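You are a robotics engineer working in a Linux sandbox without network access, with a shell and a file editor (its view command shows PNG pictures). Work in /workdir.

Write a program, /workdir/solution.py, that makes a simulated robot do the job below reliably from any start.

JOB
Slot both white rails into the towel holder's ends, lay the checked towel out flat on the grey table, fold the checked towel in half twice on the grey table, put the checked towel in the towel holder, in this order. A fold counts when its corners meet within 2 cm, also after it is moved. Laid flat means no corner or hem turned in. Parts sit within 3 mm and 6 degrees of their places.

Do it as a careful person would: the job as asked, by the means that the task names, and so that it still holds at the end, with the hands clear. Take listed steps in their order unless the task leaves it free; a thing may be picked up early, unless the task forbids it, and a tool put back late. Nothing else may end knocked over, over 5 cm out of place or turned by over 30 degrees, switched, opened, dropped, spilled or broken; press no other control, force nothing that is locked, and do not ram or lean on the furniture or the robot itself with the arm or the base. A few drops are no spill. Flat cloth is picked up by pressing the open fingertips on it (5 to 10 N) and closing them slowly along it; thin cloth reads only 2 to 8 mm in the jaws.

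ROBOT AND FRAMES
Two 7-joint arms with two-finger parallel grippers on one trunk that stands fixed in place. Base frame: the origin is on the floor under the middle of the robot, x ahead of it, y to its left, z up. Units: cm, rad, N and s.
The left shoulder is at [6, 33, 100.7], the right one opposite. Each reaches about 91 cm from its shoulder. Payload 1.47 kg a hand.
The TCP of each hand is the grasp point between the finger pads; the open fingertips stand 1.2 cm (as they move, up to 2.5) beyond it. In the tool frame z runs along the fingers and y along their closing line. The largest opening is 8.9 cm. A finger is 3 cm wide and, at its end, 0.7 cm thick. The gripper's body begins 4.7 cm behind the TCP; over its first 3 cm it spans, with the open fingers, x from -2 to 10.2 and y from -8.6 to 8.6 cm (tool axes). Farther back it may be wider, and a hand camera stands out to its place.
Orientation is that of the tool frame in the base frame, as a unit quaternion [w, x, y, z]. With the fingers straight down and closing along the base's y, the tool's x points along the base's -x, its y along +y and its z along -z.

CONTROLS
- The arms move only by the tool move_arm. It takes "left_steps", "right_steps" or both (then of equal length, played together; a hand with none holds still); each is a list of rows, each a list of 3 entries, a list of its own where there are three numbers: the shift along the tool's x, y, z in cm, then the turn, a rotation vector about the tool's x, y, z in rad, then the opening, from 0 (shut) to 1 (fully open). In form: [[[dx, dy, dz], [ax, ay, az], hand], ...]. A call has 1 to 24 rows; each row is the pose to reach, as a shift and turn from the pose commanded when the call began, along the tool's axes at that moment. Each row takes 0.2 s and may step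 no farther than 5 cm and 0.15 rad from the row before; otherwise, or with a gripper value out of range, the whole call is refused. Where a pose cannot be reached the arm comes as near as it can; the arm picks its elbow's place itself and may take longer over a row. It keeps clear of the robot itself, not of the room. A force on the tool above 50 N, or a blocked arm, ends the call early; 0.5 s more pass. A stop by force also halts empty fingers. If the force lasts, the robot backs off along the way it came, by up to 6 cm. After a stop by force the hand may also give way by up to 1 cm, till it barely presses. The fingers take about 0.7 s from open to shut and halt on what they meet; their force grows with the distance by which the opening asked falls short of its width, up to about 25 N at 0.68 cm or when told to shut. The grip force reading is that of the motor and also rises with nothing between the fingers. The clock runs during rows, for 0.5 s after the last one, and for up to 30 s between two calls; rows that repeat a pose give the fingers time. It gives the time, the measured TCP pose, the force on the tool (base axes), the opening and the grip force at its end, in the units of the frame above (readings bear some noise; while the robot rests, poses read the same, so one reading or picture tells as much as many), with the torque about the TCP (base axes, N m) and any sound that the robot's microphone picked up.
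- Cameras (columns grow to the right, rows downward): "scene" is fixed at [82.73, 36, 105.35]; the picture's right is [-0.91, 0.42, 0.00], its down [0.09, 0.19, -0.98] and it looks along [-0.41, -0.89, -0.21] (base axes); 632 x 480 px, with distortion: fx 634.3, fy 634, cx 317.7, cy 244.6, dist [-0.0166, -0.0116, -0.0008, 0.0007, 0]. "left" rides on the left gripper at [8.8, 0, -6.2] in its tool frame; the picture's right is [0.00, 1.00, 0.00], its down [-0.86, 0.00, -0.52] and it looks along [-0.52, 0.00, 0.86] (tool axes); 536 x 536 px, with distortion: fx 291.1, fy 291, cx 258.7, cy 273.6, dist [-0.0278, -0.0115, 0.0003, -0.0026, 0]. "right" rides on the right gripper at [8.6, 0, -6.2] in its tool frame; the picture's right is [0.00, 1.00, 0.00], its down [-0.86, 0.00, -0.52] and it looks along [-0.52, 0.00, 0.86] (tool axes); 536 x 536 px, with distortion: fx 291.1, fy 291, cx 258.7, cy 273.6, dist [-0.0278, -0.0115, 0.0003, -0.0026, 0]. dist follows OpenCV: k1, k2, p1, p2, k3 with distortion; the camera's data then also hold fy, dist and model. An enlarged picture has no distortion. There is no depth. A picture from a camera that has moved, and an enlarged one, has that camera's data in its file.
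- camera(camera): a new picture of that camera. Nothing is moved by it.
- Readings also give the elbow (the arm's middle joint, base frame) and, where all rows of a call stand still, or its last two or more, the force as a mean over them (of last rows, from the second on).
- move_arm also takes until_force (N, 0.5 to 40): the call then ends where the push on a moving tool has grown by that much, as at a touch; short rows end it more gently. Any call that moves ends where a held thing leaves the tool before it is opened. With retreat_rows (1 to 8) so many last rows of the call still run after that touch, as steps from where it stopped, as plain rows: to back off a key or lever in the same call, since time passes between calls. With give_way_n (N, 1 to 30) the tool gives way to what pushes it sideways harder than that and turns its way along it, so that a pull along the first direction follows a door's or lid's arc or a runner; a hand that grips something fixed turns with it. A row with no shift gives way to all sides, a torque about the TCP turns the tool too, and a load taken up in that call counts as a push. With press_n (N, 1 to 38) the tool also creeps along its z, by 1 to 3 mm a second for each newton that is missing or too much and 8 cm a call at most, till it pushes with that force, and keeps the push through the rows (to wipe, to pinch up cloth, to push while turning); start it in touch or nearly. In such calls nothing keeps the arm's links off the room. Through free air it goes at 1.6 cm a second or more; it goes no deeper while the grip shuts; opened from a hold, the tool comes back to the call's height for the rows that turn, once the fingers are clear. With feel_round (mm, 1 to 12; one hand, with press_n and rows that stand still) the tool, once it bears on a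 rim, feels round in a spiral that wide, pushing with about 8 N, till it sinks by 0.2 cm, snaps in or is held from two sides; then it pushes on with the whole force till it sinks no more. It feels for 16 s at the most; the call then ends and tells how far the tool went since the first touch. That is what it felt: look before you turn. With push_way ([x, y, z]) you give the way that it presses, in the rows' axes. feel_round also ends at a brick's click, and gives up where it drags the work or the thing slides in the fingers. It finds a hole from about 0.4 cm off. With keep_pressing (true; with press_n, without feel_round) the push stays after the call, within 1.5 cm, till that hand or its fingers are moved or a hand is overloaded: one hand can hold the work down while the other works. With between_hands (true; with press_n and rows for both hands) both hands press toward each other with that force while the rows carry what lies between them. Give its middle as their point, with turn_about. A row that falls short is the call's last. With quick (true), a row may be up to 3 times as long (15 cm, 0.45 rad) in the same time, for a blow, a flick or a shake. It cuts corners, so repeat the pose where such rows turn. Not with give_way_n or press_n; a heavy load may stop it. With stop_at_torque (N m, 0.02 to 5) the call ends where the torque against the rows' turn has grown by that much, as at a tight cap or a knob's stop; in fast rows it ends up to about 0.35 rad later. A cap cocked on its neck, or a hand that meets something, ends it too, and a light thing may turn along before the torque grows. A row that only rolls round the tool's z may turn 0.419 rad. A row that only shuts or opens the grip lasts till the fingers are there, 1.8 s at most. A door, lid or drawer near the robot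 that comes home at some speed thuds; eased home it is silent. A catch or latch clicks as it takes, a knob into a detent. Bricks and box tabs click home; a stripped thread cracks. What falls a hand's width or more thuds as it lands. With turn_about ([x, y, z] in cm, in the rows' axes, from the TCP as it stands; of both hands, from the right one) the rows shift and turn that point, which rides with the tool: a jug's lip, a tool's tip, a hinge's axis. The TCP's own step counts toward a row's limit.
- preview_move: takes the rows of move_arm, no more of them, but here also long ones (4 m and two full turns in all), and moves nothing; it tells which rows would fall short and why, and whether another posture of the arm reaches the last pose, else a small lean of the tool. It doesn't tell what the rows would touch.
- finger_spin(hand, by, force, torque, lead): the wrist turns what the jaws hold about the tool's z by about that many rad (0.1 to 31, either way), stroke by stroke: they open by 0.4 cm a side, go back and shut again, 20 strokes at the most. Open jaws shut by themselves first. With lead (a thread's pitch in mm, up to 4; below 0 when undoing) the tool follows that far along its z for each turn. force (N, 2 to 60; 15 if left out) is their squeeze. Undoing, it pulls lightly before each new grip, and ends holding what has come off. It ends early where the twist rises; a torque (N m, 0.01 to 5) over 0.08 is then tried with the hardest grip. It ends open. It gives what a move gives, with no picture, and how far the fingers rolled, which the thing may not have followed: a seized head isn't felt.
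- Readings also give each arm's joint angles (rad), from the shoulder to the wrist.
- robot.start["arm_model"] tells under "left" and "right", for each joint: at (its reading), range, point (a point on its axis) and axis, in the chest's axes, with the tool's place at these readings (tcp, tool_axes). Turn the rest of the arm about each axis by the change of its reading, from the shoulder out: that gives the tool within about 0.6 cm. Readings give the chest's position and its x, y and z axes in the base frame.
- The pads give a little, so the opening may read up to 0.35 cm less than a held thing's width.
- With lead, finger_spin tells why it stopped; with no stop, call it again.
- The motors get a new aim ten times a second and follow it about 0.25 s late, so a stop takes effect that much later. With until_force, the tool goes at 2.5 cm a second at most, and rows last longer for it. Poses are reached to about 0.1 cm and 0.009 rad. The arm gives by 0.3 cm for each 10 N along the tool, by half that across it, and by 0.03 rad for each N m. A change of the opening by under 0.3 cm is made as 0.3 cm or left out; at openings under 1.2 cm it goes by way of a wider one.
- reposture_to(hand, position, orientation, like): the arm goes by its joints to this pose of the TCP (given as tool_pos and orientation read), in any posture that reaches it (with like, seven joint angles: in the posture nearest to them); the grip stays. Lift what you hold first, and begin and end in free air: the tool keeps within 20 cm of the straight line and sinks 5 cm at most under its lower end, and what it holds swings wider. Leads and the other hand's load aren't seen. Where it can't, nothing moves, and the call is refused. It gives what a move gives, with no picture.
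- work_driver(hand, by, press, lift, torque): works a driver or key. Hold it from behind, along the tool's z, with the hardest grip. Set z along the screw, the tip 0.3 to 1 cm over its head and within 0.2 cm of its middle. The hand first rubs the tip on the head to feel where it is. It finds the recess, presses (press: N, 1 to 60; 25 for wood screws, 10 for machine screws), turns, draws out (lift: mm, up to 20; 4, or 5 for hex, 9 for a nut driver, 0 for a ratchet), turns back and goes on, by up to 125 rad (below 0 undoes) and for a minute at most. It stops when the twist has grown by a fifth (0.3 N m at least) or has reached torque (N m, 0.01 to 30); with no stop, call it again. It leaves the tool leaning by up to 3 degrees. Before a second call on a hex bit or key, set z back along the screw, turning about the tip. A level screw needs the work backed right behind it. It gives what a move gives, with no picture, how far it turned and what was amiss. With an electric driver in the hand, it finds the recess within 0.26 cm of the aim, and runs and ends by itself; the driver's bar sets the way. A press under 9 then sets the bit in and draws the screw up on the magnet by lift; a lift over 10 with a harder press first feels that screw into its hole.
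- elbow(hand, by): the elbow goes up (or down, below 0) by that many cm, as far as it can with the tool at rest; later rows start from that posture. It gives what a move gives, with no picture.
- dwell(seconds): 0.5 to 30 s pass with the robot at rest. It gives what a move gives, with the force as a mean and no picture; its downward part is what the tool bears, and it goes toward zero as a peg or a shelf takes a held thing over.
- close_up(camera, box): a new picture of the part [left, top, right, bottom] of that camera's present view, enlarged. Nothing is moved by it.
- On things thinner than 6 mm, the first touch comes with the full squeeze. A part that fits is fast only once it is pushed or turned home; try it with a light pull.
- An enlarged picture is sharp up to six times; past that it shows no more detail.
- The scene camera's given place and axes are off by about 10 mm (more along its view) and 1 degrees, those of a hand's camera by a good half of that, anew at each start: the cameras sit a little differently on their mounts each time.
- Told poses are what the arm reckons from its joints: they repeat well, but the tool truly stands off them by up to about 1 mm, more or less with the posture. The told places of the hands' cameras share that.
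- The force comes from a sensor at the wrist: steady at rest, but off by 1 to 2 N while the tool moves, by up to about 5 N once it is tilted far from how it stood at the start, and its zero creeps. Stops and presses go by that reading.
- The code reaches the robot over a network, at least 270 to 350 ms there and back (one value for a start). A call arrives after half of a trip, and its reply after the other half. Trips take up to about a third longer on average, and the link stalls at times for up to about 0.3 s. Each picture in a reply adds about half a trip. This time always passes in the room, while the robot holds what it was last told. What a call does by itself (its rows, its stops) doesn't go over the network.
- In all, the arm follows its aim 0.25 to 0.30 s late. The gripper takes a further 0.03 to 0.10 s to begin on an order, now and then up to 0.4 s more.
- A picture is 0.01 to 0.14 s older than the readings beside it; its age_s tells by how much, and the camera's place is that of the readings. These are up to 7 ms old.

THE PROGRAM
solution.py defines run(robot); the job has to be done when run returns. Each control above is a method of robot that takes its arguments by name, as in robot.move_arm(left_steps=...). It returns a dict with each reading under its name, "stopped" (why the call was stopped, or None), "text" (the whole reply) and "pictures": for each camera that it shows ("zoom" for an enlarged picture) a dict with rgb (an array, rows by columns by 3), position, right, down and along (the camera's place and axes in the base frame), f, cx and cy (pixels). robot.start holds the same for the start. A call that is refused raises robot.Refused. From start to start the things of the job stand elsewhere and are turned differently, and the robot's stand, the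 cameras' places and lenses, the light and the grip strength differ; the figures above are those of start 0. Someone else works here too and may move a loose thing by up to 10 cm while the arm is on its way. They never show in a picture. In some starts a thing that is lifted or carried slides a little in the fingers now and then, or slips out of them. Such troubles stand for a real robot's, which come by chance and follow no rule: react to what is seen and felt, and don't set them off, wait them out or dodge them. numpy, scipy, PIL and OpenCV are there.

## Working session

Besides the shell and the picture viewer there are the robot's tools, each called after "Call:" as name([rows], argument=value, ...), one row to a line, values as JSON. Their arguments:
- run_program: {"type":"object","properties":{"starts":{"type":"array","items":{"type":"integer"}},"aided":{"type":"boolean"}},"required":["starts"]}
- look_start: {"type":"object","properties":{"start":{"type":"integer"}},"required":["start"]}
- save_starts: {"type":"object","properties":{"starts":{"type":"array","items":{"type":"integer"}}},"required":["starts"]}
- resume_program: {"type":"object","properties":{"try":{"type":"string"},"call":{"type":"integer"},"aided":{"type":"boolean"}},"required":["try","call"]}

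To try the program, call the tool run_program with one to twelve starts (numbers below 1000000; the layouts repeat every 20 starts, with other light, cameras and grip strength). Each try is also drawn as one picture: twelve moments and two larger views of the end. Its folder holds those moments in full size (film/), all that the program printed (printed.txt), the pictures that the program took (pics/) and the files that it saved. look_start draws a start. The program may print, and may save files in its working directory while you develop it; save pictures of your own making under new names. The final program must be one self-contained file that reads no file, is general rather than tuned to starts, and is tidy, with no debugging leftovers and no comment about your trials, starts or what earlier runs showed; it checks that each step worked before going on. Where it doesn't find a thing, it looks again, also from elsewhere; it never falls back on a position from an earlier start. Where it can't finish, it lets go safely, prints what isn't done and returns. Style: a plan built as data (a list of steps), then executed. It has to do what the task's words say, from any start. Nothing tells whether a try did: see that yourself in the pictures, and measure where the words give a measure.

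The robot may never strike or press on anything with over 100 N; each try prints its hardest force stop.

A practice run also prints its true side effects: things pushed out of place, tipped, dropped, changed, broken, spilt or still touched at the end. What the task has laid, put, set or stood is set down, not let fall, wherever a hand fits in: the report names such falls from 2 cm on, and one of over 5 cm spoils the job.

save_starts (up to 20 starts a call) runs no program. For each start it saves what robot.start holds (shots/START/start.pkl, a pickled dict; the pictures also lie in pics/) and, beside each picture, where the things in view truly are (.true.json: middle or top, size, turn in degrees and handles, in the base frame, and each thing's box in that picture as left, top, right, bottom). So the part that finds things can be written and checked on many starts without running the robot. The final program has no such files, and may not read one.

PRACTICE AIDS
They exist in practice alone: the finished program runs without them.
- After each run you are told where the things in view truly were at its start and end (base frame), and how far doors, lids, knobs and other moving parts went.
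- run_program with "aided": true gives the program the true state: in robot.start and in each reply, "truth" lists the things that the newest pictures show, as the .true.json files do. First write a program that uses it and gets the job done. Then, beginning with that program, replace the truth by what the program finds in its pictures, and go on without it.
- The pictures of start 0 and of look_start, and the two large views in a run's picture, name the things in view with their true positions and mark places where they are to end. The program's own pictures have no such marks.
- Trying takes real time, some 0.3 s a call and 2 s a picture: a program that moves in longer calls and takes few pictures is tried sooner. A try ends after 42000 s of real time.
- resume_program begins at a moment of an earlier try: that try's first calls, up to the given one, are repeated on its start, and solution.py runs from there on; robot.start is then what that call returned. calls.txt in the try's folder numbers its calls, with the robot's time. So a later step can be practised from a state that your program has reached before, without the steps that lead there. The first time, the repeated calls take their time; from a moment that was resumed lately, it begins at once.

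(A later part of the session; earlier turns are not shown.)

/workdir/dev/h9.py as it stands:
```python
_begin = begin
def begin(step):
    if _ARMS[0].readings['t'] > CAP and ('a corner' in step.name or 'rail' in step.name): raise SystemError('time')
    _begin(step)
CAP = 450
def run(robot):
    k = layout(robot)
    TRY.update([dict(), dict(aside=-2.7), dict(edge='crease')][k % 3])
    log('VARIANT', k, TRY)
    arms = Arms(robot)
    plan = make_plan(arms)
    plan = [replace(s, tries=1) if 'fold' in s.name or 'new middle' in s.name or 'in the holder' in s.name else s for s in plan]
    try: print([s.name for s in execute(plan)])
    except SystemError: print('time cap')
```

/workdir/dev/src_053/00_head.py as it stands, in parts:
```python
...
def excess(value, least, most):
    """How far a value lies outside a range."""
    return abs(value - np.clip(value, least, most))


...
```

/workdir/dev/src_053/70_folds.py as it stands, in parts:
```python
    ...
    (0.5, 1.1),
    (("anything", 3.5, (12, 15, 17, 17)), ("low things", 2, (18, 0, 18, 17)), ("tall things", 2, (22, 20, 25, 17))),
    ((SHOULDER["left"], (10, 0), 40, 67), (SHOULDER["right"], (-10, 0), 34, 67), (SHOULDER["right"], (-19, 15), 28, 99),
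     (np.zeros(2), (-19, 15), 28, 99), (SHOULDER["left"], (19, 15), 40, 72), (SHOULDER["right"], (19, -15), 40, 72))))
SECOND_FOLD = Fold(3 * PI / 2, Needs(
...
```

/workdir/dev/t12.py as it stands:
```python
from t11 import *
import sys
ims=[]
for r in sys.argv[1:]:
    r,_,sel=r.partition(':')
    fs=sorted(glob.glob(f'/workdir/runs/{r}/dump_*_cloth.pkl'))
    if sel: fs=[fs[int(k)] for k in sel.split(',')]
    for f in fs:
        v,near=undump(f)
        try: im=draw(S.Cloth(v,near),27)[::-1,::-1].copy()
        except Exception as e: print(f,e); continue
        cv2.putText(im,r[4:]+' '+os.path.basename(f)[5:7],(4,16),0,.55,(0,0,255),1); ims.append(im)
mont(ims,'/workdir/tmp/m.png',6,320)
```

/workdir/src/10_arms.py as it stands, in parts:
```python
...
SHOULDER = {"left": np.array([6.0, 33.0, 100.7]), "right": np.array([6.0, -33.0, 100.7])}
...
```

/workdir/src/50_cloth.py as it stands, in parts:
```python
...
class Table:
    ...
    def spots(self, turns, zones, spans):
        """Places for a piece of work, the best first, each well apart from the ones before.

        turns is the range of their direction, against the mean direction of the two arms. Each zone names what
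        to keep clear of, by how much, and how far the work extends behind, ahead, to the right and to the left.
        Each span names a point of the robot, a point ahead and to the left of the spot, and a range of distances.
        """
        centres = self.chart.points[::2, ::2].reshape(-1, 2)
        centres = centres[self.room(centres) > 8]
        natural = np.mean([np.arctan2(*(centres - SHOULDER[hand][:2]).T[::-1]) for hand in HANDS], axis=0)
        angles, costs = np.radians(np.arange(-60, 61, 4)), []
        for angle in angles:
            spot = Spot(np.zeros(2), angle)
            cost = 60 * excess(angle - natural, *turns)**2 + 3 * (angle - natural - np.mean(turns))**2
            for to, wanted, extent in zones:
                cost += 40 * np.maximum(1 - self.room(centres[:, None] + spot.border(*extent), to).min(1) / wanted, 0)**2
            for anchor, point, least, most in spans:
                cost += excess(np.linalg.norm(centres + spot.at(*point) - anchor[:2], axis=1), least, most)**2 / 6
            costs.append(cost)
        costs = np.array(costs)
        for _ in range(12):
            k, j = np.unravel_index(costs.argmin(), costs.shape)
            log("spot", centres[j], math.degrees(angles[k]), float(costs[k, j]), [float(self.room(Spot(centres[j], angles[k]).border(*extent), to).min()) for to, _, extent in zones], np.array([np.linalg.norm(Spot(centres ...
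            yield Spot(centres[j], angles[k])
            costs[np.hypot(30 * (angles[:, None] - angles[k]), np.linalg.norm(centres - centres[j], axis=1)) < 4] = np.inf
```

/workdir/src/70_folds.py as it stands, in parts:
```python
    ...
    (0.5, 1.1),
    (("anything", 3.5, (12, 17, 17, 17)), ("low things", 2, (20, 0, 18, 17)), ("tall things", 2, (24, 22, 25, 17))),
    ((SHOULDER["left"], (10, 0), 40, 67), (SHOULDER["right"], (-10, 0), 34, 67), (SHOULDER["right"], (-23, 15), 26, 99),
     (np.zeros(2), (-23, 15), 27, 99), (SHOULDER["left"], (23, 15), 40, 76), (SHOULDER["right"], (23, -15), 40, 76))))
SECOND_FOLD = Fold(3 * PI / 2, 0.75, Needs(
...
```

View /workdir/tmp/m.png

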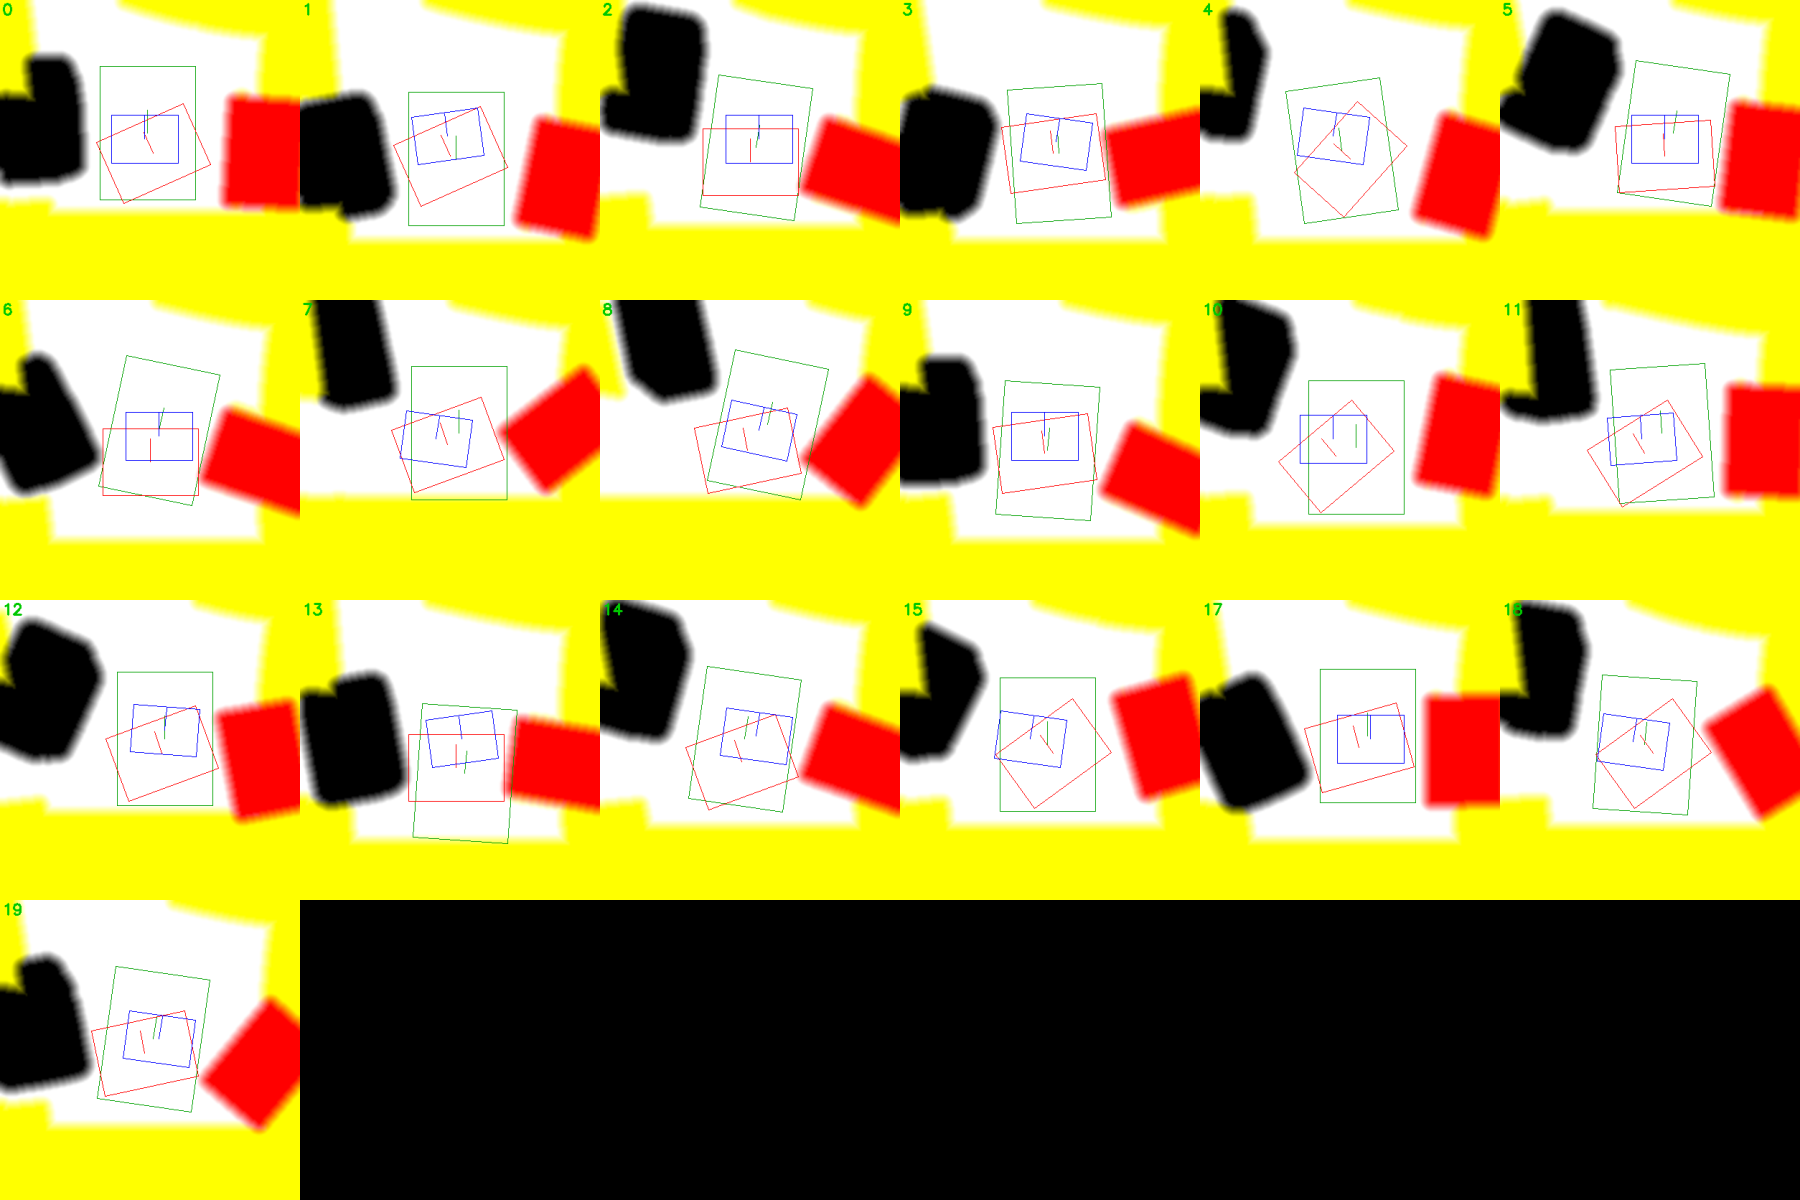

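```bash
cd /workdir; python3 - <<'E'
p='src/70_folds.py'; s=open(p).read()
s=s.replace('''(("anything", 3.5, (12, 17, 17, 17)), ("low things", 2, (20, 0, 18, 17)), ("tall things", 2, (24, 22, 25, 17))),''','''(("anything", 3.5, (12, 15, 17, 17)), ("low things", 2, (18, 0, 18, 17)), ("tall things", 2, (22, 20, 25, 17))),''')
s=s.replace('''(SHOULDER["right"], (-23, 15), 26, 99),
     (np.zeros(2), (-23, 15), 27, 99), (SHOULDER["left"], (23, 15), 40, 76), (SHOULDER["right"], (23, -15), 40, 76))))''','''(SHOULDER["right"], (-19, 15), 28, 99),
     (np.zeros(2), (-19, 15), 28, 99), (SHOULDER["left"], (23, 15), 40, 78), (SHOULDER["right"], (23, -15), 40, 78))))''')
open(p,'w').write(s)
p='src/50_cloth.py'; s=open(p).read()
s=s.replace("cost = 60 * excess(angle - natural, *turns)**2","cost = 150 * excess(angle - natural, *turns)**2")
open(p,'w').write(s)
E
cd dev; python3 t22.py | sed 's/array//g' | cut -c1-150 | awk 'NR%4==1{printf "%s ",$0} NR%4==3{print}'; cd ..; bash dev/build.sh dev/which.py dev/h9.py; python3 dev/undef.py
```

```text
layout 0 spot [ 51.   -13.24] 28.0 0.21 [4.0, 2.5, 2.0] [68. 39. 32. 29. 62. 74.]
layout 1 spot [ 49.   -16.41] 28.0 0.37 [3.64, 2.24, 2.0] [68. 36. 28. 28. 62. 72.]
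layout 2 spot [49.   -7.72] 56.0 0.88 [4.5, 2.0, 1.8] [58. 41. 27. 30. 45. 77.]
layout 3 spot [48.   -9.57] 12.0 5.22 [3.0, 2.0, 2.24] [66. 39. 40. 26. 66. 69.]
layout 4 spot [51.  -7.9] 40.0 0.0 [8.73, 3.04, 12.18] [63. 42. 32. 28. 55. 78.]
layout 5 spot [52.   -5.42] 60.0 2.78 [3.0, 2.0, 4.27] [59. 45. 30. 33. 46. 81.]
layout 6 spot [61.   -3.94] 20.0 17.59 [3.35, 1.5, 3.35] [73. 52. 49. 38. 73. 85.]
layout 7 spot [55.   -5.93] 24.0 0.71 [3.5, 2.83, 3.04] [68. 46. 42. 32. 66. 79.]
layout 8 spot [53.  12.5] 20.0 26.29 [2.5, 1.8, 4.27] [59. 56. 58. 36. 63. 84.]
layout 9 spot [ 56.   -12.09] 56.0 2.91 [6.0, 2.06, 2.0] [67. 46. 30. 38. 53. 82.]
layout 10 spot [ 51.  -11.4] 36.0 0.0 [8.0, 4.61, 3.2] [66. 40. 31. 29. 58. 76.]
layout 11 spot [ 52.   -12.58] 36.0 0.0 [4.0, 8.14, 2.12] [67. 41. 31. 30. 59. 77.]
layout 12 spot [50.    3.72] 28.0 2.15 [3.0, 2.0, 4.47] [58. 48. 46. 27. 58. 79.]
layout 13 spot [ 44.   -22.51] 0.0 19.92 [2.5, 1.5, 2.5] [73. 30. 32. 26. 73. 61.]
layout 14 spot [47.   7.2] 32.0 2.46 [4.5, 2.12, 2.5] [54. 48. 46. 25. 53. 79.]
layout 15 spot [ 51.   -11.51] 36.0 0.0 [7.76, 5.22, 8.06] [66. 40. 31. 29. 58. 76.]
layout 17 spot [54.  -3.2] 24.0 0.89 [3.35, 2.5, 3.35] [66. 47. 43. 31. 64. 79.]
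layout 18 spot [51.   -7.82] 40.0 0.0 [6.02, 3.61, 4.03] [63. 42. 32. 28. 55. 78.]
layout 19 spot [53.  -3.7] 52.0 3.65 [4.61, 1.8, 2.0] [60. 46. 33. 31. 50. 82.]
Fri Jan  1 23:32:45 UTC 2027
undefined set()
unused {'restore'}
unknown attrs set()
```

Call:
run_program(starts=[173,163,166,168,167,162,161,164,169,160,171,177], aided=true)

```text
start 173: the program ran to its end; ended at 416 s after 171 calls; force stops 0; side effects: glass towel is still touched; picture: runs/056_start173/film.png
truly, at the start (base frame, cm): towel holder middle [47.0, -60.3, 76.5], turned 171.0 degrees; white rail middle [50.5, -60.9, 76.9], turned -99.0 degrees; white rail middle [43.4, -59.7, 76.9], turned -99.0 degrees; checked towel middle [46.0, -25.2, 76.3], its own corners [[36.2, -26.8, 74.1], [42.9, -34.6, 74.9], [59.2, -16.7, 74.1], [40.2, -28.6, 78.7]], 18% lying open; grey table top [58.5, -38.0, 74.0], turned 90.0 degrees; towel holder top [47.0, -60.3, 74.8], turned 171.0 degrees; laundry tub middle [54.3, 8.7, 78.2], turned -79.0 degrees
truly, at the end (base frame, cm): towel holder middle [47.0, -60.2, 76.5], turned 171.0 degrees; white rail middle [49.6, -44.9, 76.9], turned -9.0 degrees; white rail middle [44.5, -75.6, 76.9], turned -9.0 degrees; checked towel middle [26.5, -31.3, 113.0], its own corners [[20.1, -33.0, 87.0], [27.3, -42.5, 99.0], [32.0, -30.8, 130.2], [29.6, -35.0, 114.0]], 10% lying open; grey table top [58.5, -38.0, 74.0], turned 90.0 degrees; towel holder top [47.0, -60.2, 74.8], turned 171.0 degrees
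Could not take it by a hem: left hand out of reach, approached as far as the arm can: row 4 (row 4: the arm would meet the other arm; short by 3.6 cm and 0.0 rad).
Could not take the towel by a corner: left hand out of reach, approached as far as the arm can: row 1 (row 1: the arm would meet the other arm; short by 4.3 cm and 0.035 rad).
Could not take it by a hem: left hand out of reach, approached as far as the arm can: row 7 (row 7: the arm would meet the other arm; short by 2.7 cm and 0.14 rad).
Could not take the towel by a corner: left hand out of reach, approached as far as the arm can: row 1 (row 1: the arm would meet the other arm; short by 4.4 cm and 0.035 rad).
Could not take it by a hem: left hand out of reach, approached as far as the arm can: row 4 (row 4: the arm would meet the other arm; short by 3.5 cm and 0.0 rad).
Could not take the towel by a corner: left hand out of reach, approached as far as the arm can: row 2 (row 2: the arm would meet the other arm; short by 3.5 cm and 0.035 rad).
Could not take it by a hem: left hand out of reach, approached as far as the arm can: row 4 (row 4: the arm would meet the other arm; short by 5.6 cm and 0.0 rad).
Could not take the towel by a corner: left hand out of reach, approached as far as the arm can: row 1 (row 1: the arm would meet the other arm; short by 4.4 cm and 0.052 rad).
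Could not take it by a hem: left hand out of reach, approached as far as the arm can: row 11 (row 11: the arm would meet the other arm; short by 2.2 cm and 0.087 rad).
Could not take it by a hem: left hand out of reach, approached as far as the arm can: row 4 (row 4: the arm would meet the other arm; short by 6.4 cm and 0.0 rad).
['take it by a hem', 'lay it down by that hem', 'lay the towel flat', 'pinch its middle', 'fold it in half', 'see that the first fold meets', 'pinch its new middle', 'fold it in half again', 'look at the holder again', 'see that the second fold meets', 'take up the folded towel', 'lay it in the holder', 'see that it lies folded in the holder', 'take the hands clear']

start 163: the program ran to its end; ended at 673 s after 260 calls; force stops 0; side effects: none; picture: runs/056_start163/film.png
truly, at the start (base frame, cm): towel holder middle [49.5, -47.7, 76.5], turned 12.0 degrees; white rail middle [45.9, -48.4, 76.9], turned 102.0 degrees; white rail middle [53.0, -46.9, 76.9], turned 102.0 degrees; checked towel middle [46.0, -10.2, 76.3], its own corners [[36.2, -11.8, 74.1], [42.9, -19.6, 74.9], [59.2, -1.7, 74.1], [40.2, -13.6, 78.7]], 18% lying open; grey table top [58.5, -23.0, 74.0], turned 90.0 degrees; towel holder top [49.5, -47.7, 74.8], turned 12.0 degrees; laundry tub middle [49.3, 24.9, 78.2], turned -104.0 degrees; teal t-shirt middle [60.6, -81.8, 77.6], its own corners (two of the hem, then the upper outer ends) [[61.9, -90.0, 74.6], [60.2, -83.1, 74.5], [71.0, -77.1, 74.5], [53.1, -87.5, 74.5]], the middle of its top edge [63.1, -74.0, 75.0], 19% lying open; laundry tub middle [61.5, -82.6, 78.2], turned -90.0 degrees
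truly, at the end (base frame, cm): towel holder middle [49.5, -47.6, 76.5], turned 12.0 degrees; white rail middle [52.8, -62.8, 76.9], turned -168.0 degrees; white rail middle [46.2, -32.4, 76.9], turned -168.0 degrees; checked towel middle [32.3, -10.4, 74.9], its own corners [[25.9, -26.5, 74.1], [44.1, -23.6, 74.6], [33.4, 17.4, 74.6], [41.4, -1.1, 74.4]], 36% lying open; grey table top [58.5, -23.0, 74.0], turned 90.0 degrees; towel holder top [49.5, -47.6, 74.8], turned 12.0 degrees; laundry tub middle [49.3, 24.9, 78.2], turned -104.0 degrees
Could not take it by a hem: no hem of the towel comes to hand.
Could not take it by a hem: no hem of the towel comes to hand.
time cap

start 166: the program ran to its end; ended at 639 s after 227 calls; force stops 1, the hardest at 91 N; side effects: glass towel is still touched; picture: runs/056_start166/film.png
truly, at the start (base frame, cm): towel holder middle [47.7, -45.7, 76.5], turned 161.0 degrees; white rail middle [51.1, -46.8, 76.9], turned -109.0 degrees; white rail middle [44.3, -44.5, 76.9], turned -109.0 degrees; checked towel middle [46.0, -10.1, 76.3], its own corners [[36.2, -11.8, 74.1], [42.9, -19.6, 74.9], [59.2, -1.7, 74.1], [40.2, -13.6, 78.7]], 18% lying open; grey table top [58.5, -23.0, 74.0], turned 90.0 degrees; towel holder top [47.7, -45.7, 74.8], turned 161.0 degrees; laundry tub middle [58.3, 28.5, 78.2], turned -64.0 degrees
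truly, at the end (base frame, cm): towel holder middle [47.7, -45.6, 76.5], turned 161.0 degrees; white rail middle [42.6, -60.4, 76.9], turned 161.0 degrees; white rail middle [52.8, -30.9, 76.9], turned 161.0 degrees; checked towel middle [41.2, 0.3, 75.8], its own corners [[44.0, 22.6, 74.8], [37.2, 17.0, 74.1], [33.8, -19.5, 74.3], [44.1, -23.1, 75.7]], 34% lying open; grey table top [58.5, -23.0, 74.0], turned 90.0 degrees; towel holder top [47.7, -45.6, 74.8], turned 161.0 degrees; laundry tub middle [60.1, 28.7, 78.2], turned -64.0 degrees
Could not take it by a hem: stopped in row 4 (left hand): the held thing left the tool; the commanded pose is now the measured one.
Could not lay it down by that hem: left hand out of reach, approached as far as the arm can: row 1 (row 1: the arm is stretched; short by 3.7 cm and 0.0 rad).
Could not take it by a hem: no hem of the towel comes to hand.
time cap

start 168: the program ran to its end; ended at 486 s after 184 calls; force stops 1, the hardest at 50 N; side effects: glass towel is still touched; picture: runs/056_start168/film.png
truly, at the start (base frame, cm): towel holder middle [55.4, -29.6, 76.5], turned -128.0 degrees; white rail middle [57.6, -26.7, 76.9], turned -38.0 degrees; white rail middle [53.2, -32.4, 76.9], turned -38.0 degrees; checked towel middle [61.0, -0.1, 76.3], its own corners [[51.2, -1.8, 74.1], [57.9, -9.6, 74.9], [74.2, 8.3, 74.1], [55.2, -3.6, 78.7]], 18% lying open; grey table top [73.5, -13.0, 74.0], turned 90.0 degrees; towel holder top [55.4, -29.6, 74.8], turned -128.0 degrees
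truly, at the end (base frame, cm): towel holder middle [55.5, -29.6, 76.5], turned -127.0 degrees; white rail middle [43.1, -20.1, 76.9], turned 53.0 degrees; white rail middle [67.8, -39.0, 76.9], turned 53.0 degrees; checked towel middle [44.1, 13.4, 76.1], its own corners [[48.5, 35.2, 82.3], [60.8, 20.8, 74.1], [36.8, -5.8, 74.1], [41.8, 1.7, 74.2]], 31% lying open; grey table top [73.5, -13.0, 74.0], turned 90.0 degrees; towel holder top [55.5, -29.6, 74.8], turned -127.0 degrees; laundry tub middle [87.6, 36.0, 78.2], turned -78.0 degrees
Could not lay it down by that hem: left hand out of reach, approached as far as the arm can: row 1 (row 1: the arm is stretched; short by 2.0 cm and 0.0 rad).
Could not take it by a hem: right hand out of reach, approached as far as the arm can: row 7 (row 7: the arm would meet the other arm; short by 0.8 cm and 0.0 rad).
time cap

start 167: the program ran to its end; ended at 456 s after 166 calls; force stops 0; side effects: none; picture: runs/056_start167/film.png
truly, at the start (base frame, cm): towel holder middle [59.2, -48.1, 76.5], turned -143.0 degrees; white rail middle [62.0, -45.9, 76.9], turned -53.0 degrees; white rail middle [56.3, -50.3, 76.9], turned -53.0 degrees; checked towel middle [61.0, -10.2, 76.3], its own corners [[51.2, -11.8, 74.1], [57.9, -19.6, 74.9], [74.2, -1.7, 74.1], [55.2, -13.6, 78.7]], 18% lying open; grey table top [73.5, -23.0, 74.0], turned 90.0 degrees; towel holder top [59.2, -48.1, 74.8], turned -143.0 degrees
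truly, at the end (base frame, cm): towel holder middle [59.3, -48.2, 76.5], turned -143.0 degrees; white rail middle [49.8, -35.8, 76.9], turned 37.0 degrees; white rail middle [68.6, -60.6, 76.9], turned 38.0 degrees; checked towel middle [63.6, -7.9, 75.0], its own corners [[72.1, -15.4, 74.1], [66.4, -12.9, 74.1], [38.7, -5.7, 74.1], [49.2, -9.9, 75.3]], 34% lying open; grey table top [73.5, -23.0, 74.0], turned 90.0 degrees; towel holder top [59.3, -48.2, 74.8], turned -143.0 degrees; laundry tub middle [84.8, 24.2, 78.2], turned -78.0 degrees
Could not lay it down by that hem: left hand out of reach, approached as far as the arm can: row 1 (row 1: the arm is stretched; short by 3.6 cm and 0.0 rad).
Could not lay it down by that hem: left hand out of reach, approached as far as the arm can: row 1 (row 1: the arm is stretched; short by 3.7 cm and 0.0 rad).
time cap

start 162: the program ran to its end; ended at 494 s after 180 calls; force stops 0; side effects: none; picture: runs/056_start162/film.png
truly, at the start (base frame, cm): towel holder middle [44.4, -49.7, 76.5], turned 161.0 degrees; white rail middle [47.8, -50.8, 76.9], turned -109.0 degrees; white rail middle [40.9, -48.6, 76.9], turned -109.0 degrees; checked towel middle [51.0, -15.1, 76.3], its own corners [[41.2, -16.8, 74.1], [47.9, -24.6, 74.9], [64.2, -6.7, 74.1], [45.2, -18.6, 78.7]], 18% lying open; grey table top [63.5, -28.0, 74.0], turned 90.0 degrees; towel holder top [44.4, -49.7, 74.8], turned 161.0 degrees
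truly, at the end (base frame, cm): towel holder middle [44.4, -49.7, 76.5], turned 161.0 degrees; white rail middle [49.3, -35.0, 76.9], turned -19.0 degrees; white rail middle [39.4, -64.4, 76.9], turned -19.0 degrees; checked towel middle [58.3, -12.0, 75.2], its own corners [[73.0, -15.8, 76.1], [65.0, -6.4, 74.1], [35.1, -6.3, 74.3], [43.3, -8.3, 75.3]], 31% lying open; grey table top [63.5, -28.0, 74.0], turned 90.0 degrees; towel holder top [44.4, -49.7, 74.8], turned 161.0 degrees; laundry tub middle [73.4, 18.7, 78.2], turned -100.0 degrees
Could not take it by a hem: stopped in row 4 (left hand): the held thing left the tool; the commanded pose is now the measured one.
Could not lay it down by that hem: left hand out of reach, approached as far as the arm can: row 1 (row 1: the arm is stretched; short by 4.2 cm and 0.0 rad).
Could not lay it down by that hem: left hand out of reach, approached as far as the arm can: row 1 (row 1: the arm is stretched; short by 3.8 cm and 0.0 rad).
time cap

start 161: the program ran to its end; ended at 321 s after 144 calls; force stops 0; side effects: none; picture: runs/056_start161/film.png
truly, at the start (base frame, cm): towel holder middle [42.1, -55.4, 76.5], turned 78.0 degrees; white rail middle [41.3, -58.9, 76.9], turned 168.0 degrees; white rail middle [42.8, -51.9, 76.9], turned 168.0 degrees; checked towel middle [46.0, -20.2, 76.3], its own corners [[36.2, -21.8, 74.1], [42.9, -29.6, 74.9], [59.2, -11.7, 74.1], [40.2, -23.6, 78.7]], 18% lying open; grey table top [58.5, -33.0, 74.0], turned 90.0 degrees; towel holder top [42.1, -55.4, 74.8], turned 78.0 degrees; laundry tub middle [48.2, 17.4, 78.2], turned -79.0 degrees
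truly, at the end (base frame, cm): towel holder middle [42.9, -53.1, 76.5], turned 82.0 degrees; white rail middle [27.5, -51.0, 76.9], turned 82.0 degrees; white rail middle [45.4, -47.2, 75.5], turned 173.0 degrees; checked towel middle [46.0, -20.2, 76.3], its own corners [[36.2, -21.8, 74.1], [42.9, -29.6, 74.9], [59.2, -11.7, 74.1], [40.2, -23.6, 78.7]], 18% lying open; grey table top [58.5, -33.0, 74.0], turned 90.0 degrees; towel holder top [42.9, -53.1, 74.8], turned 82.0 degrees; laundry tub middle [48.2, 17.4, 78.2], turned -79.0 degrees
Could not slot the second rail: stopped in row 4 (right hand): the held thing left the tool; the commanded pose is now the measured one.
Could not slot the second rail: the fingers met something on their way to the rail.
Could not find the rails: the towel holder's outline could not be made out.
Could not slot the second rail: the rail is no longer where it was.
Could not find the rails: the towel holder's outline could not be made out.
Could not slot the second rail: the fingers met something on their way to the rail.
Could not slot the second rail: the fingers met something on their way to the rail.
Could not slot the second rail: the fingers met something on their way to the rail.
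['slot the second rail', 'find room on the table', 'take the towel by a corner', 'take it by a hem', 'lay it down by that hem', 'lay the towel flat', 'pinch its middle', 'fold it in half', 'see that the first fold meets', 'pinch its new middle', 'fold it in half again', 'look at the holder again', 'see that the second fold meets', 'take up the folded towel', 'lay it in the holder', 'see that it lies folded in the holder', 'take the hands clear']

start 164: the program ran to its end; ended at 613 s after 245 calls; force stops 0; side effects: none; picture: runs/056_start164/film.png
truly, at the start (base frame, cm): towel holder middle [43.1, -46.6, 76.5], turned 74.0 degrees; white rail middle [42.1, -50.1, 76.9], turned 164.0 degrees; white rail middle [44.1, -43.1, 76.9], turned 164.0 degrees; checked towel middle [46.0, -5.1, 76.3], its own corners [[36.2, -6.8, 74.1], [42.9, -14.6, 74.9], [59.2, 3.3, 74.1], [40.2, -8.6, 78.7]], 18% lying open; grey table top [58.5, -18.0, 74.0], turned 90.0 degrees; towel holder top [43.1, -46.6, 74.8], turned 74.0 degrees
truly, at the end (base frame, cm): towel holder middle [43.2, -46.6, 76.5], turned 74.0 degrees; white rail middle [28.2, -42.3, 76.9], turned 74.0 degrees; white rail middle [58.2, -50.9, 76.9], turned 74.0 degrees; checked towel middle [53.4, -2.3, 74.3], its own corners [[78.7, -15.9, 74.5], [72.0, 13.7, 74.1], [28.7, 12.4, 74.1], [32.4, -19.8, 75.4]], 95% lying open; grey table top [58.5, -18.0, 74.0], turned 90.0 degrees; towel holder top [43.2, -46.6, 74.8], turned 74.0 degrees
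Could not lay the towel flat: the towel's far hem does not lie open.
time cap

start 169: the program ran to its end; ended at 678 s after 248 calls; force stops 0; side effects: none; picture: runs/056_start169/film.png
truly, at the start (base frame, cm): towel holder middle [41.6, -49.0, 76.5], turned -24.0 degrees; white rail middle [38.3, -47.6, 76.9], turned 66.0 degrees; white rail middle [44.9, -50.5, 76.9], turned 66.0 degrees; checked towel middle [46.0, -10.2, 76.3], its own corners [[36.2, -11.8, 74.1], [42.9, -19.6, 74.9], [59.2, -1.7, 74.1], [40.2, -13.6, 78.7]], 18% lying open; grey table top [58.5, -23.0, 74.0], turned 90.0 degrees; towel holder top [41.6, -49.0, 74.8], turned -24.0 degrees
truly, at the end (base frame, cm): towel holder middle [41.6, -49.0, 76.5], turned -24.0 degrees; white rail middle [35.4, -63.2, 76.9], turned 156.0 degrees; white rail middle [48.0, -34.8, 76.9], turned 156.0 degrees; checked towel middle [67.6, -7.9, 75.8], its own corners [[57.2, -5.9, 74.1], [55.6, -8.7, 77.6], [62.9, -9.0, 75.2], [70.9, -9.9, 76.9]], 17% lying open; grey table top [58.5, -23.0, 74.0], turned 90.0 degrees; towel holder top [41.6, -49.0, 74.8], turned -24.0 degrees; laundry tub middle [59.1, 25.7, 78.2], turned -87.0 degrees
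Could not lay it down by that hem: left hand out of reach, approached as far as the arm can: row 1 (row 1: the arm is stretched; short by 2.7 cm and 0.0 rad).
Could not lay it down by that hem: left hand out of reach, approached as far as the arm can: row 1 (row 1: the arm is stretched; short by 0.9 cm and 0.0 rad).
Could not take it by a hem: no hem of the towel comes to hand.
time cap

start 160: the program ran to its end; ended at 658 s after 238 calls; force stops 0; side effects: none; picture: runs/056_start160/film.png
truly, at the start (base frame, cm): towel holder middle [51.0, -52.3, 76.5], turned -93.0 degrees; white rail middle [51.2, -48.7, 76.9], turned -3.0 degrees; white rail middle [50.8, -55.9, 76.9], turned -3.0 degrees; checked towel middle [56.0, -15.2, 76.3], its own corners [[46.2, -16.8, 74.1], [52.9, -24.6, 74.9], [69.2, -6.7, 74.1], [50.2, -18.6, 78.7]], 18% lying open; grey table top [68.5, -28.0, 74.0], turned 90.0 degrees; towel holder top [51.0, -52.3, 74.8], turned -93.0 degrees; laundry tub middle [60.1, 22.3, 78.2], turned -87.0 degrees
truly, at the end (base frame, cm): towel holder middle [51.1, -52.3, 76.5], turned -93.0 degrees; white rail middle [66.7, -53.1, 76.9], turned -93.0 degrees; white rail middle [35.6, -51.4, 76.9], turned -93.0 degrees; checked towel middle [66.3, -10.2, 75.8], its own corners [[75.2, -15.1, 79.3], [72.7, -14.5, 74.3], [49.6, -13.9, 74.1], [53.5, -11.4, 74.5]], 21% lying open; grey table top [68.5, -28.0, 74.0], turned 90.0 degrees; towel holder top [51.1, -52.3, 74.8], turned -93.0 degrees; laundry tub middle [60.1, 22.3, 78.2], turned -87.0 degrees
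Could not take it by a hem: stopped in row 4 (left hand): the held thing left the tool; the commanded pose is now the measured one.
Could not take it by a hem: stopped in row 4 (left hand): the held thing left the tool; the commanded pose is now the measured one.
Could not lay it down by that hem: left hand out of reach, approached as far as the arm can: row 1 (row 1: the arm is stretched; short by 3.8 cm and 0.0 rad).
Could not take it by a hem: no hem of the towel comes to hand.
time cap

start 171: the program ran to its end; ended at 555 s after 202 calls; force stops 0; side effects: none; picture: runs/056_start171/film.png
truly, at the start (base frame, cm): towel holder middle [55.1, -57.5, 76.5], turned 88.0 degrees; white rail middle [55.0, -61.1, 76.9], turned 178.0 degrees; white rail middle [55.2, -53.9, 76.9], turned 178.0 degrees; checked towel middle [56.0, -20.1, 76.3], its own corners [[46.2, -21.8, 74.1], [52.9, -29.6, 74.9], [69.2, -11.7, 74.1], [50.2, -23.6, 78.7]], 18% lying open; grey table top [68.5, -33.0, 74.0], turned 90.0 degrees; towel holder top [55.1, -57.5, 74.8], turned 88.0 degrees
truly, at the end (base frame, cm): towel holder middle [55.1, -57.5, 76.5], turned 88.0 degrees; white rail middle [39.6, -57.0, 76.9], turned 88.0 degrees; white rail middle [70.7, -58.0, 76.9], turned 88.0 degrees; checked towel middle [39.9, -15.1, 75.3], its own corners [[31.3, 4.8, 74.2], [33.9, 0.1, 74.1], [44.5, -34.7, 74.1], [36.7, -30.9, 74.8]], 24% lying open; grey table top [68.5, -33.0, 74.0], turned 90.0 degrees; towel holder top [55.1, -57.5, 74.8], turned 88.0 degrees
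Could not lay it down by that hem: left hand out of reach, approached as far as the arm can: row 1 (row 1: the arm is stretched; short by 2.5 cm and 0.0 rad).
Could not take it by a hem: no hem of the towel comes to hand.
time cap

start 177: the program ran to its end; ended at 662 s after 229 calls; force stops 0; side effects: none; picture: runs/056_start177/film.png
truly, at the start (base frame, cm): towel holder middle [52.0, -41.1, 76.5], turned 90.0 degrees; white rail middle [52.0, -44.7, 76.9], turned -180.0 degrees; white rail middle [51.9, -37.5, 76.9], turned -180.0 degrees; checked towel middle [46.0, -5.1, 76.3], its own corners [[36.2, -6.8, 74.1], [42.9, -14.6, 74.9], [59.2, 3.3, 74.1], [40.2, -8.6, 78.7]], 18% lying open; grey table top [58.5, -18.0, 74.0], turned 90.0 degrees; towel holder top [52.0, -41.1, 74.8], turned 90.0 degrees; teal t-shirt middle [60.6, -76.8, 77.6], its own corners (two of the hem, then the upper outer ends) [[62.0, -85.0, 74.6], [60.2, -78.1, 74.5], [71.0, -72.1, 74.5], [53.2, -82.5, 74.5]], the middle of its top edge [63.1, -69.0, 75.0], 19% lying open; laundry tub middle [52.3, 28.8, 78.2], turned -66.0 degrees; laundry tub middle [61.5, -77.6, 78.2], turned -90.0 degrees
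truly, at the end (base frame, cm): towel holder middle [52.0, -41.1, 76.5], turned 90.0 degrees; white rail middle [36.5, -41.2, 76.9], turned 90.0 degrees; white rail middle [67.5, -41.0, 76.9], turned 90.0 degrees; checked towel middle [63.6, -7.9, 75.8], its own corners [[75.9, -11.7, 74.6], [73.3, -7.8, 74.1], [52.5, -13.5, 74.1], [48.3, -7.2, 74.1]], 25% lying open; grey table top [58.5, -18.0, 74.0], turned 90.0 degrees; towel holder top [52.0, -41.1, 74.8], turned 90.0 degrees
Could not lay it down by that hem: left hand out of reach, approached as far as the arm can: row 1 (row 1: the arm is stretched; short by 3.7 cm and 0.0 rad).
Could not take it by a hem: no hem of the towel comes to hand.
time cap
```

```bash
cd /workdir; for s in 163 166 169 160; do echo == $s; awk '/STEP take the towel by a corner/{p=1} p' runs/056_start$s/log.txt | grep -E "STEP take the t|^tail|^taut|^flaps|TROUBLE|^grip|^pinch|flat\?|^relay" | sed 's/array//g; s/[][()]//g; s/,//g' | tr -s ' ' | awk '/^pinch/{printf " w%s\n",$6;next} /^grip/{printf "  grip %s c%s y%s t%s",$2,$3,$6,$7;next} {print}' | cut -c1-130; done
```

```text
== 163
STEP take the towel by a corner 124.3
  grip left c1.88 y1.91 t2.49 w0.81
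tail 40.31 -22.89 0.48 34.8
  grip right c1.19 y3.84 t3.87 w0.48
taut 51.88 0.4 -2.3 0.2 0.1 2.1 -0.3
flaps 0.7 -3.4 0.36 -12.5 -13.9 2.5 -18.3 -15.3 2.66 0.1 7.6 2.94
  grip right c1.41 y2.25 t1.58 w0.36
taut 41.64 0.7 -3.9 0.1 0.3 3.4 0. 
flaps -16.1 -16.3 2.4 -18.7 -13.9 2.95 -18.4 -7.8 7.79
tail 44.03 -25.06 1.63 35.8
  grip right c3.5 y3.4 t3.71 w0.36
taut 51.93 0.5 -1.6 -0.2 0.4 1.5 0. 
flaps -2.8 -7.2 0.94 -17.4 -16.9 1.51 2.8 7.2 1.84 -10.4 -16.5 2.81
  grip right c2.99 y2.36 t1.76 w0.21
taut 41.01 0.4 -3.5 -0.2 0.3 2.8 0. 
flaps 4. -7.5 0.43 4.9 4.3 1.22
  grip right c2.04 y2.26 t1.58 w0.24
taut 40.78 0.5 -3. 0.1 0.6 2.4 -0.4
TROUBLE Trouble'no hem of the towel comes to hand'
STEP take the towel by a corner 388.1
  grip left c3.2 y1.93 t2.45 w0.24
tail 45.54 -26.41 1.67 36.81
  grip right c3.61 y3.31 t3.59 w0.45
taut 51.91 0.7 -2.3 -0.5 0.6 1.6 -0.1
flaps -2.2 -9.2 0.48 -6. 9.4 2.11 -6.7 13.2 2.44
  grip right c2.33 y2.21 t1.65 w0.15
flaps -1.4 -8.8 0.4 -5.9 9.7 2.07 -16.8 -15.7 3.21
  grip right c2.12 y2.2 t1.58 w0.72
taut 41.61 0.6 -3.4 -0.4 0.6 2.6 -0.1
flaps 0.6 -11.9 0.41 -20.3 -16.5 2.15
  grip right c2.53 y2.09 t1.58 w0.27
taut 42.82 0.5 -2. -0.3 0.8 1.1 -0.3
flaps -3.3 22.2 2.9 2.6 18.8 3.12
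tail 47.35 -25.78 2.01 35.89
  grip right c4.3 y3.34 t3.56 w0.63
taut 51.95 0.7 -2.4 -0.8 0.9 1.4 -0.5
flaps -3.9 -9.4 1.57 -6.6 13.2 2.52
  grip right c4.52 y2.3 t1.73 w0.6
taut 42.17 0.8 -3.9 -0.3 0.6 2.9 -0.4
TROUBLE Trouble'no hem of the towel comes to hand'
== 166
STEP take the towel by a corner 127.8
  grip left c1.95 y1.92 t2.49 w0.0
  grip left c1.21 y1.92 t2.43 w0.55
TROUBLE Slipped'stopped in row 4 left hand: the held thing left the tool; the commanded pose is now the measured one'
STEP take the towel by a corner 187.6
  grip left c1.36 y1.94 t2.43 w0.41
tail 43.41 -13.75 0.43 32.4
  grip right c1.17 y2.93 t3.88 w0.52
taut 51.8 -0.5 -3.1 -0.2 0. 2.6 -0.4
flaps 1.5 8.4 0.32 0.1 -6.3 0.43 -14. -16.1 2.15 -22.3 -12.2 2.34 -20.1 37.6 5.01
  grip right c-0.07 y3.67 t3.14 w0.61
taut 25.51 -0.4 -1.9 0. -0.1 2. -0.2
TROUBLE OutOfReach'left hand out of reach approached as far as the arm can: row 1 row 1: the arm is stretched; short by 3.7 cm and
STEP take the towel by a corner 333.8
  grip left c1.71 y2.42 t2.35 w0.64
tail 60.82 -9.5 0.22 20.39
  grip right c0.66 y3.73 t3.95 w0.49
taut 47.3 -0.7 -4.3 -0.1 0.1 4.2 0. 
flaps -0.3 -12.4 0.35 -4.5 19. 1.0 -19. -15.8 1.31 -20. 37.9 3.14
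  grip right c2.38 y4.64 t4.71 w0.2
taut 48.11 -0.9 -4. -0.5 0.7 3.7 0. 
flaps 3.4 -15.2 0.44 -6.1 29.2 1.38 -18.9 -17.8 1.81 -2.3 20.4 2.55 -20.8 38.2 3.32
  grip right c2.94 y4.6 t4.61 w0.61
taut 48.16 -0.6 -3.8 -0.2 0.2 3.4 -0.2
flaps 0.7 -10.1 0.35 -17.9 -16.9 1.82 -20.3 37.7 4.66
  grip right c2.17 y4.85 t4.67 w0.64
taut 48.71 -0.7 -2.9 -0.5 0.1 2.7 -0.2
flaps -14.9 -16.4 0.86 -20.1 -12.8 2.26 -20. 37.9 2.49 -11.5 -14. 2.58 -7.9 -4.6 2.67
tail 53.62 -7.38 3.3 21.13
  grip right c6.71 y3.64 t4.35 w0.64
taut 42.54 -0.6 -2.6 -0.1 -0.1 2.1 -1. 
TROUBLE Trouble'no hem of the towel comes to hand'
== 169
STEP take the towel by a corner 121.0
  grip left c1.89 y1.92 t2.49 w0.44
tail 42.77 -18.51 0.77 33.14
  grip right c1.77 y3.34 t3.88 w0.24
taut 51.5 0.3 -3.4 -0.2 0.1 4.2 -0.3
flaps 2.1 5.4 0.36 -15.9 -16.9 0.78 -2. -4.9 0.81 -10. -14. 4.82
  grip right c0.38 y3.61 t3.14 w0.68
taut 26.27 0.5 -1.8 -0.2 0.3 3.1 -0.5
TROUBLE OutOfReach'left hand out of reach approached as far as the arm can: row 1 row 1: the arm is stretched; short by 2.7 cm and
STEP take the towel by a corner 261.7
  grip left c3.17 y3.93 t2.74 w0.0
  grip left c3.18 y1.86 t0.91 w0.32
tail 37.55 -10.95 2.19 29.4
  grip right c4.73 y3.07 t3.61 w0.52
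taut 47.36 0.2 -4.3 -0.5 0. 5.1 -0.4
flaps -3.5 -7. 0.31 -18. -18.9 2.34 -9.6 -15.2 2.84
  grip right c1.76 y3.58 t3.14 w0.36
taut 33.53 0.4 -1.9 -0.6 0.2 2.9 -0.4
TROUBLE OutOfReach'left hand out of reach approached as far as the arm can: row 1 row 1: the arm is stretched; short by 0.9 cm and
STEP take the towel by a corner 438.4
  grip left c2.89 y3.29 t0.91 w0.36
tail 44.95 3.37 3.01 14.04
tail 43.89 3.32 2.58 14.93
tail 43.09 0.96 0.68 17.0
tail 48.67 0.45 0.75 13.6
tail 47.65 0.28 1.69 14.33
tail 49.02 -0.11 0.84 13.89
TROUBLE Trouble'no hem of the towel comes to hand'
== 160
STEP take the towel by a corner 134.4
  grip left c2.02 y1.93 t2.49 w0.83
TROUBLE Slipped'stopped in row 4 left hand: the held thing left the tool; the commanded pose is now the measured one'
STEP take the towel by a corner 171.4
  grip left c1.5 y2.23 t2.37 w0.72
TROUBLE Slipped'stopped in row 4 left hand: the held thing left the tool; the commanded pose is now the measured one'
STEP take the towel by a corner 207.2
  grip left c1.6 y2.23 t2.45 w0.48
tail 50.5 -17.63 2.28 28.51
  grip right c4.94 y2.84 t3.14 w0.67
taut 47.89 0.9 -5.6 -0.9 -1.3 4.4 -0.1
flaps -0. 2.5 0.29 -1.4 -7.1 0.37 -18.2 -12.9 6.6
  grip right c0.58 y3.64 t3.14 w0.24
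taut 25.1 0.5 -3.2 -1.2 -0.6 1.9 0.1
TROUBLE OutOfReach'left hand out of reach approached as far as the arm can: row 1 row 1: the arm is stretched; short by 3.8 cm and
STEP take the towel by a corner 354.7
  grip left c2.43 y2.99 t0.77 w0.24
tail 47.58 -24.4 1.58 35.87
  grip right c3.43 y3.18 t3.7 w0.0
tail 48.41 -23.24 2.02 34.49
  grip right c4.31 y3.2 t3.64 w0.51
taut 48.31 1.2 -5.2 -0.9 -1.4 3.6 -0.5
flaps 1.9 -8.1 0.29 -17.4 -16.7 2.38
  grip right c1.79 y2.19 t1.53 w0.4
taut 41.69 0.1 -2.7 -1.2 -0.7 1. -0.3
flaps -20.9 -16.9 2.24
tail 46.92 -22.4 1.49 34.26
  grip right c3.32 y2.96 t3.14 w0.24
taut 48.93 0.9 -5.3 -1.2 -1.4 3.7 -0.6
flaps -0.1 -9.6 0.26 -9.1 11.7 4.64
  grip right c1.91 y2.12 t1.57 w0.24
taut 40.7 0.3 -2.9 -0.9 -1. 1.7 -0.5
flaps -3. 22.7 0.59
TROUBLE Trouble'no hem of the towel comes to hand'
```

```bash
cd /workdir; grep -n -B3 -A2 "TROUBLE Slipped" runs/056_start160/log.txt runs/056_start166/log.txt runs/056_start162/log.txt | cut -c1-220; grep -n -i "force" runs/056_start166/calls.txt runs/056_start168/calls.txt | head; ls runs/056_start163/ | grep cloth | tr '\n' ' '; cd dev; python3 t12.py 056_start163
```

```text
runs/056_start160/log.txt-44-grip left 2.02 [65.52 -9.69] 1.93 2.49
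runs/056_start160/log.txt-45-pinch [['left', array([65.6 , -9.89, 74.3 ]), 0.83, 7.2, array([ 0.04, -0.08])]]
runs/056_start160/log.txt-46-STEP take it by a hem 159.8
runs/056_start160/log.txt:47:TROUBLE Slipped('stopped in row 4 (left hand): the held thing left the tool; the commanded pose is now the measured one')
runs/056_start160/log.txt-48-STEP take the towel by a corner 171.4
runs/056_start160/log.txt-49-cloth [ 57.62 -14.63] 286.75 [0.6, 1.9, 1.9, 2.1]
runs/056_start160/log.txt-50-grip left 1.5 [65.54 -9.16] 2.23 2.37
runs/056_start160/log.txt-51-pinch [['left', array([65.67, -9.38, 74.36]), 0.72, 6.9, array([ 0.05, -0.06])]]
runs/056_start160/log.txt-52-STEP take it by a hem 197.3
runs/056_start160/log.txt:53:TROUBLE Slipped('stopped in row 4 (left hand): the held thing left the tool; the commanded pose is now the measured one')
runs/056_start160/log.txt-54-STEP take the towel by a corner 207.2
runs/056_start160/log.txt-55-cloth [ 58.87 -14.12] 315.36 [0.7, 1.8, 1.9, 2.2]
--
runs/056_start166/log.txt-36-grip left 1.21 [57.   -5.12] 1.92 2.43
runs/056_start166/log.txt-37-pinch [['left', array([57.08, -5.26, 74.28]), 0.55, 7.1, array([ 0., -0.])]]
runs/056_start166/log.txt-38-STEP take it by a hem 177.4
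runs/056_start166/log.txt:39:TROUBLE Slipped('stopped in row 4 (left hand): the held thing left the tool; the commanded pose is now the measured one')
runs/056_start166/log.txt-40-STEP take the towel by a corner 187.6
runs/056_start166/log.txt-41-cloth [48.82 -9.15] 306.88 [0.5, 1.6, 2.4, 2.6]
--
runs/056_start162/log.txt-36-grip left 1.03 [ 61.95 -10.13] 1.89 2.39
runs/056_start162/log.txt-37-pinch [['left', array([ 62.01, -10.35,  74.24]), 0.55, 7.0, array([ 0.01, -0.01])]]
runs/056_start162/log.txt-38-STEP take it by a hem 178.9
runs/056_start162/log.txt:39:TROUBLE Slipped('stopped in row 4 (left hand): the held thing left the tool; the commanded pose is now the measured one')
runs/056_start162/log.txt-40-STEP take the towel by a corner 189.2
runs/056_start162/log.txt-41-cloth [ 53.87 -14.42] 304.47 [0.4, 2.1, 2.2, 2.3]
dump_03_cloth.pkl dump_04_cloth.pkl dump_05_cloth.pkl dump_06_cloth.pkl dump_07_cloth.pkl dump_08_cloth.pkl dump_09_cloth.pkl dump_10_cloth.pkl dump_11_cloth.pkl dump_12_cloth.pkl dump_13_cloth.pkl dump_14_cloth.pkl dump_15_cloth.pkl dump_16_cloth.pkl dump_17_cloth.pkl dump_18_cloth.pkl 
```

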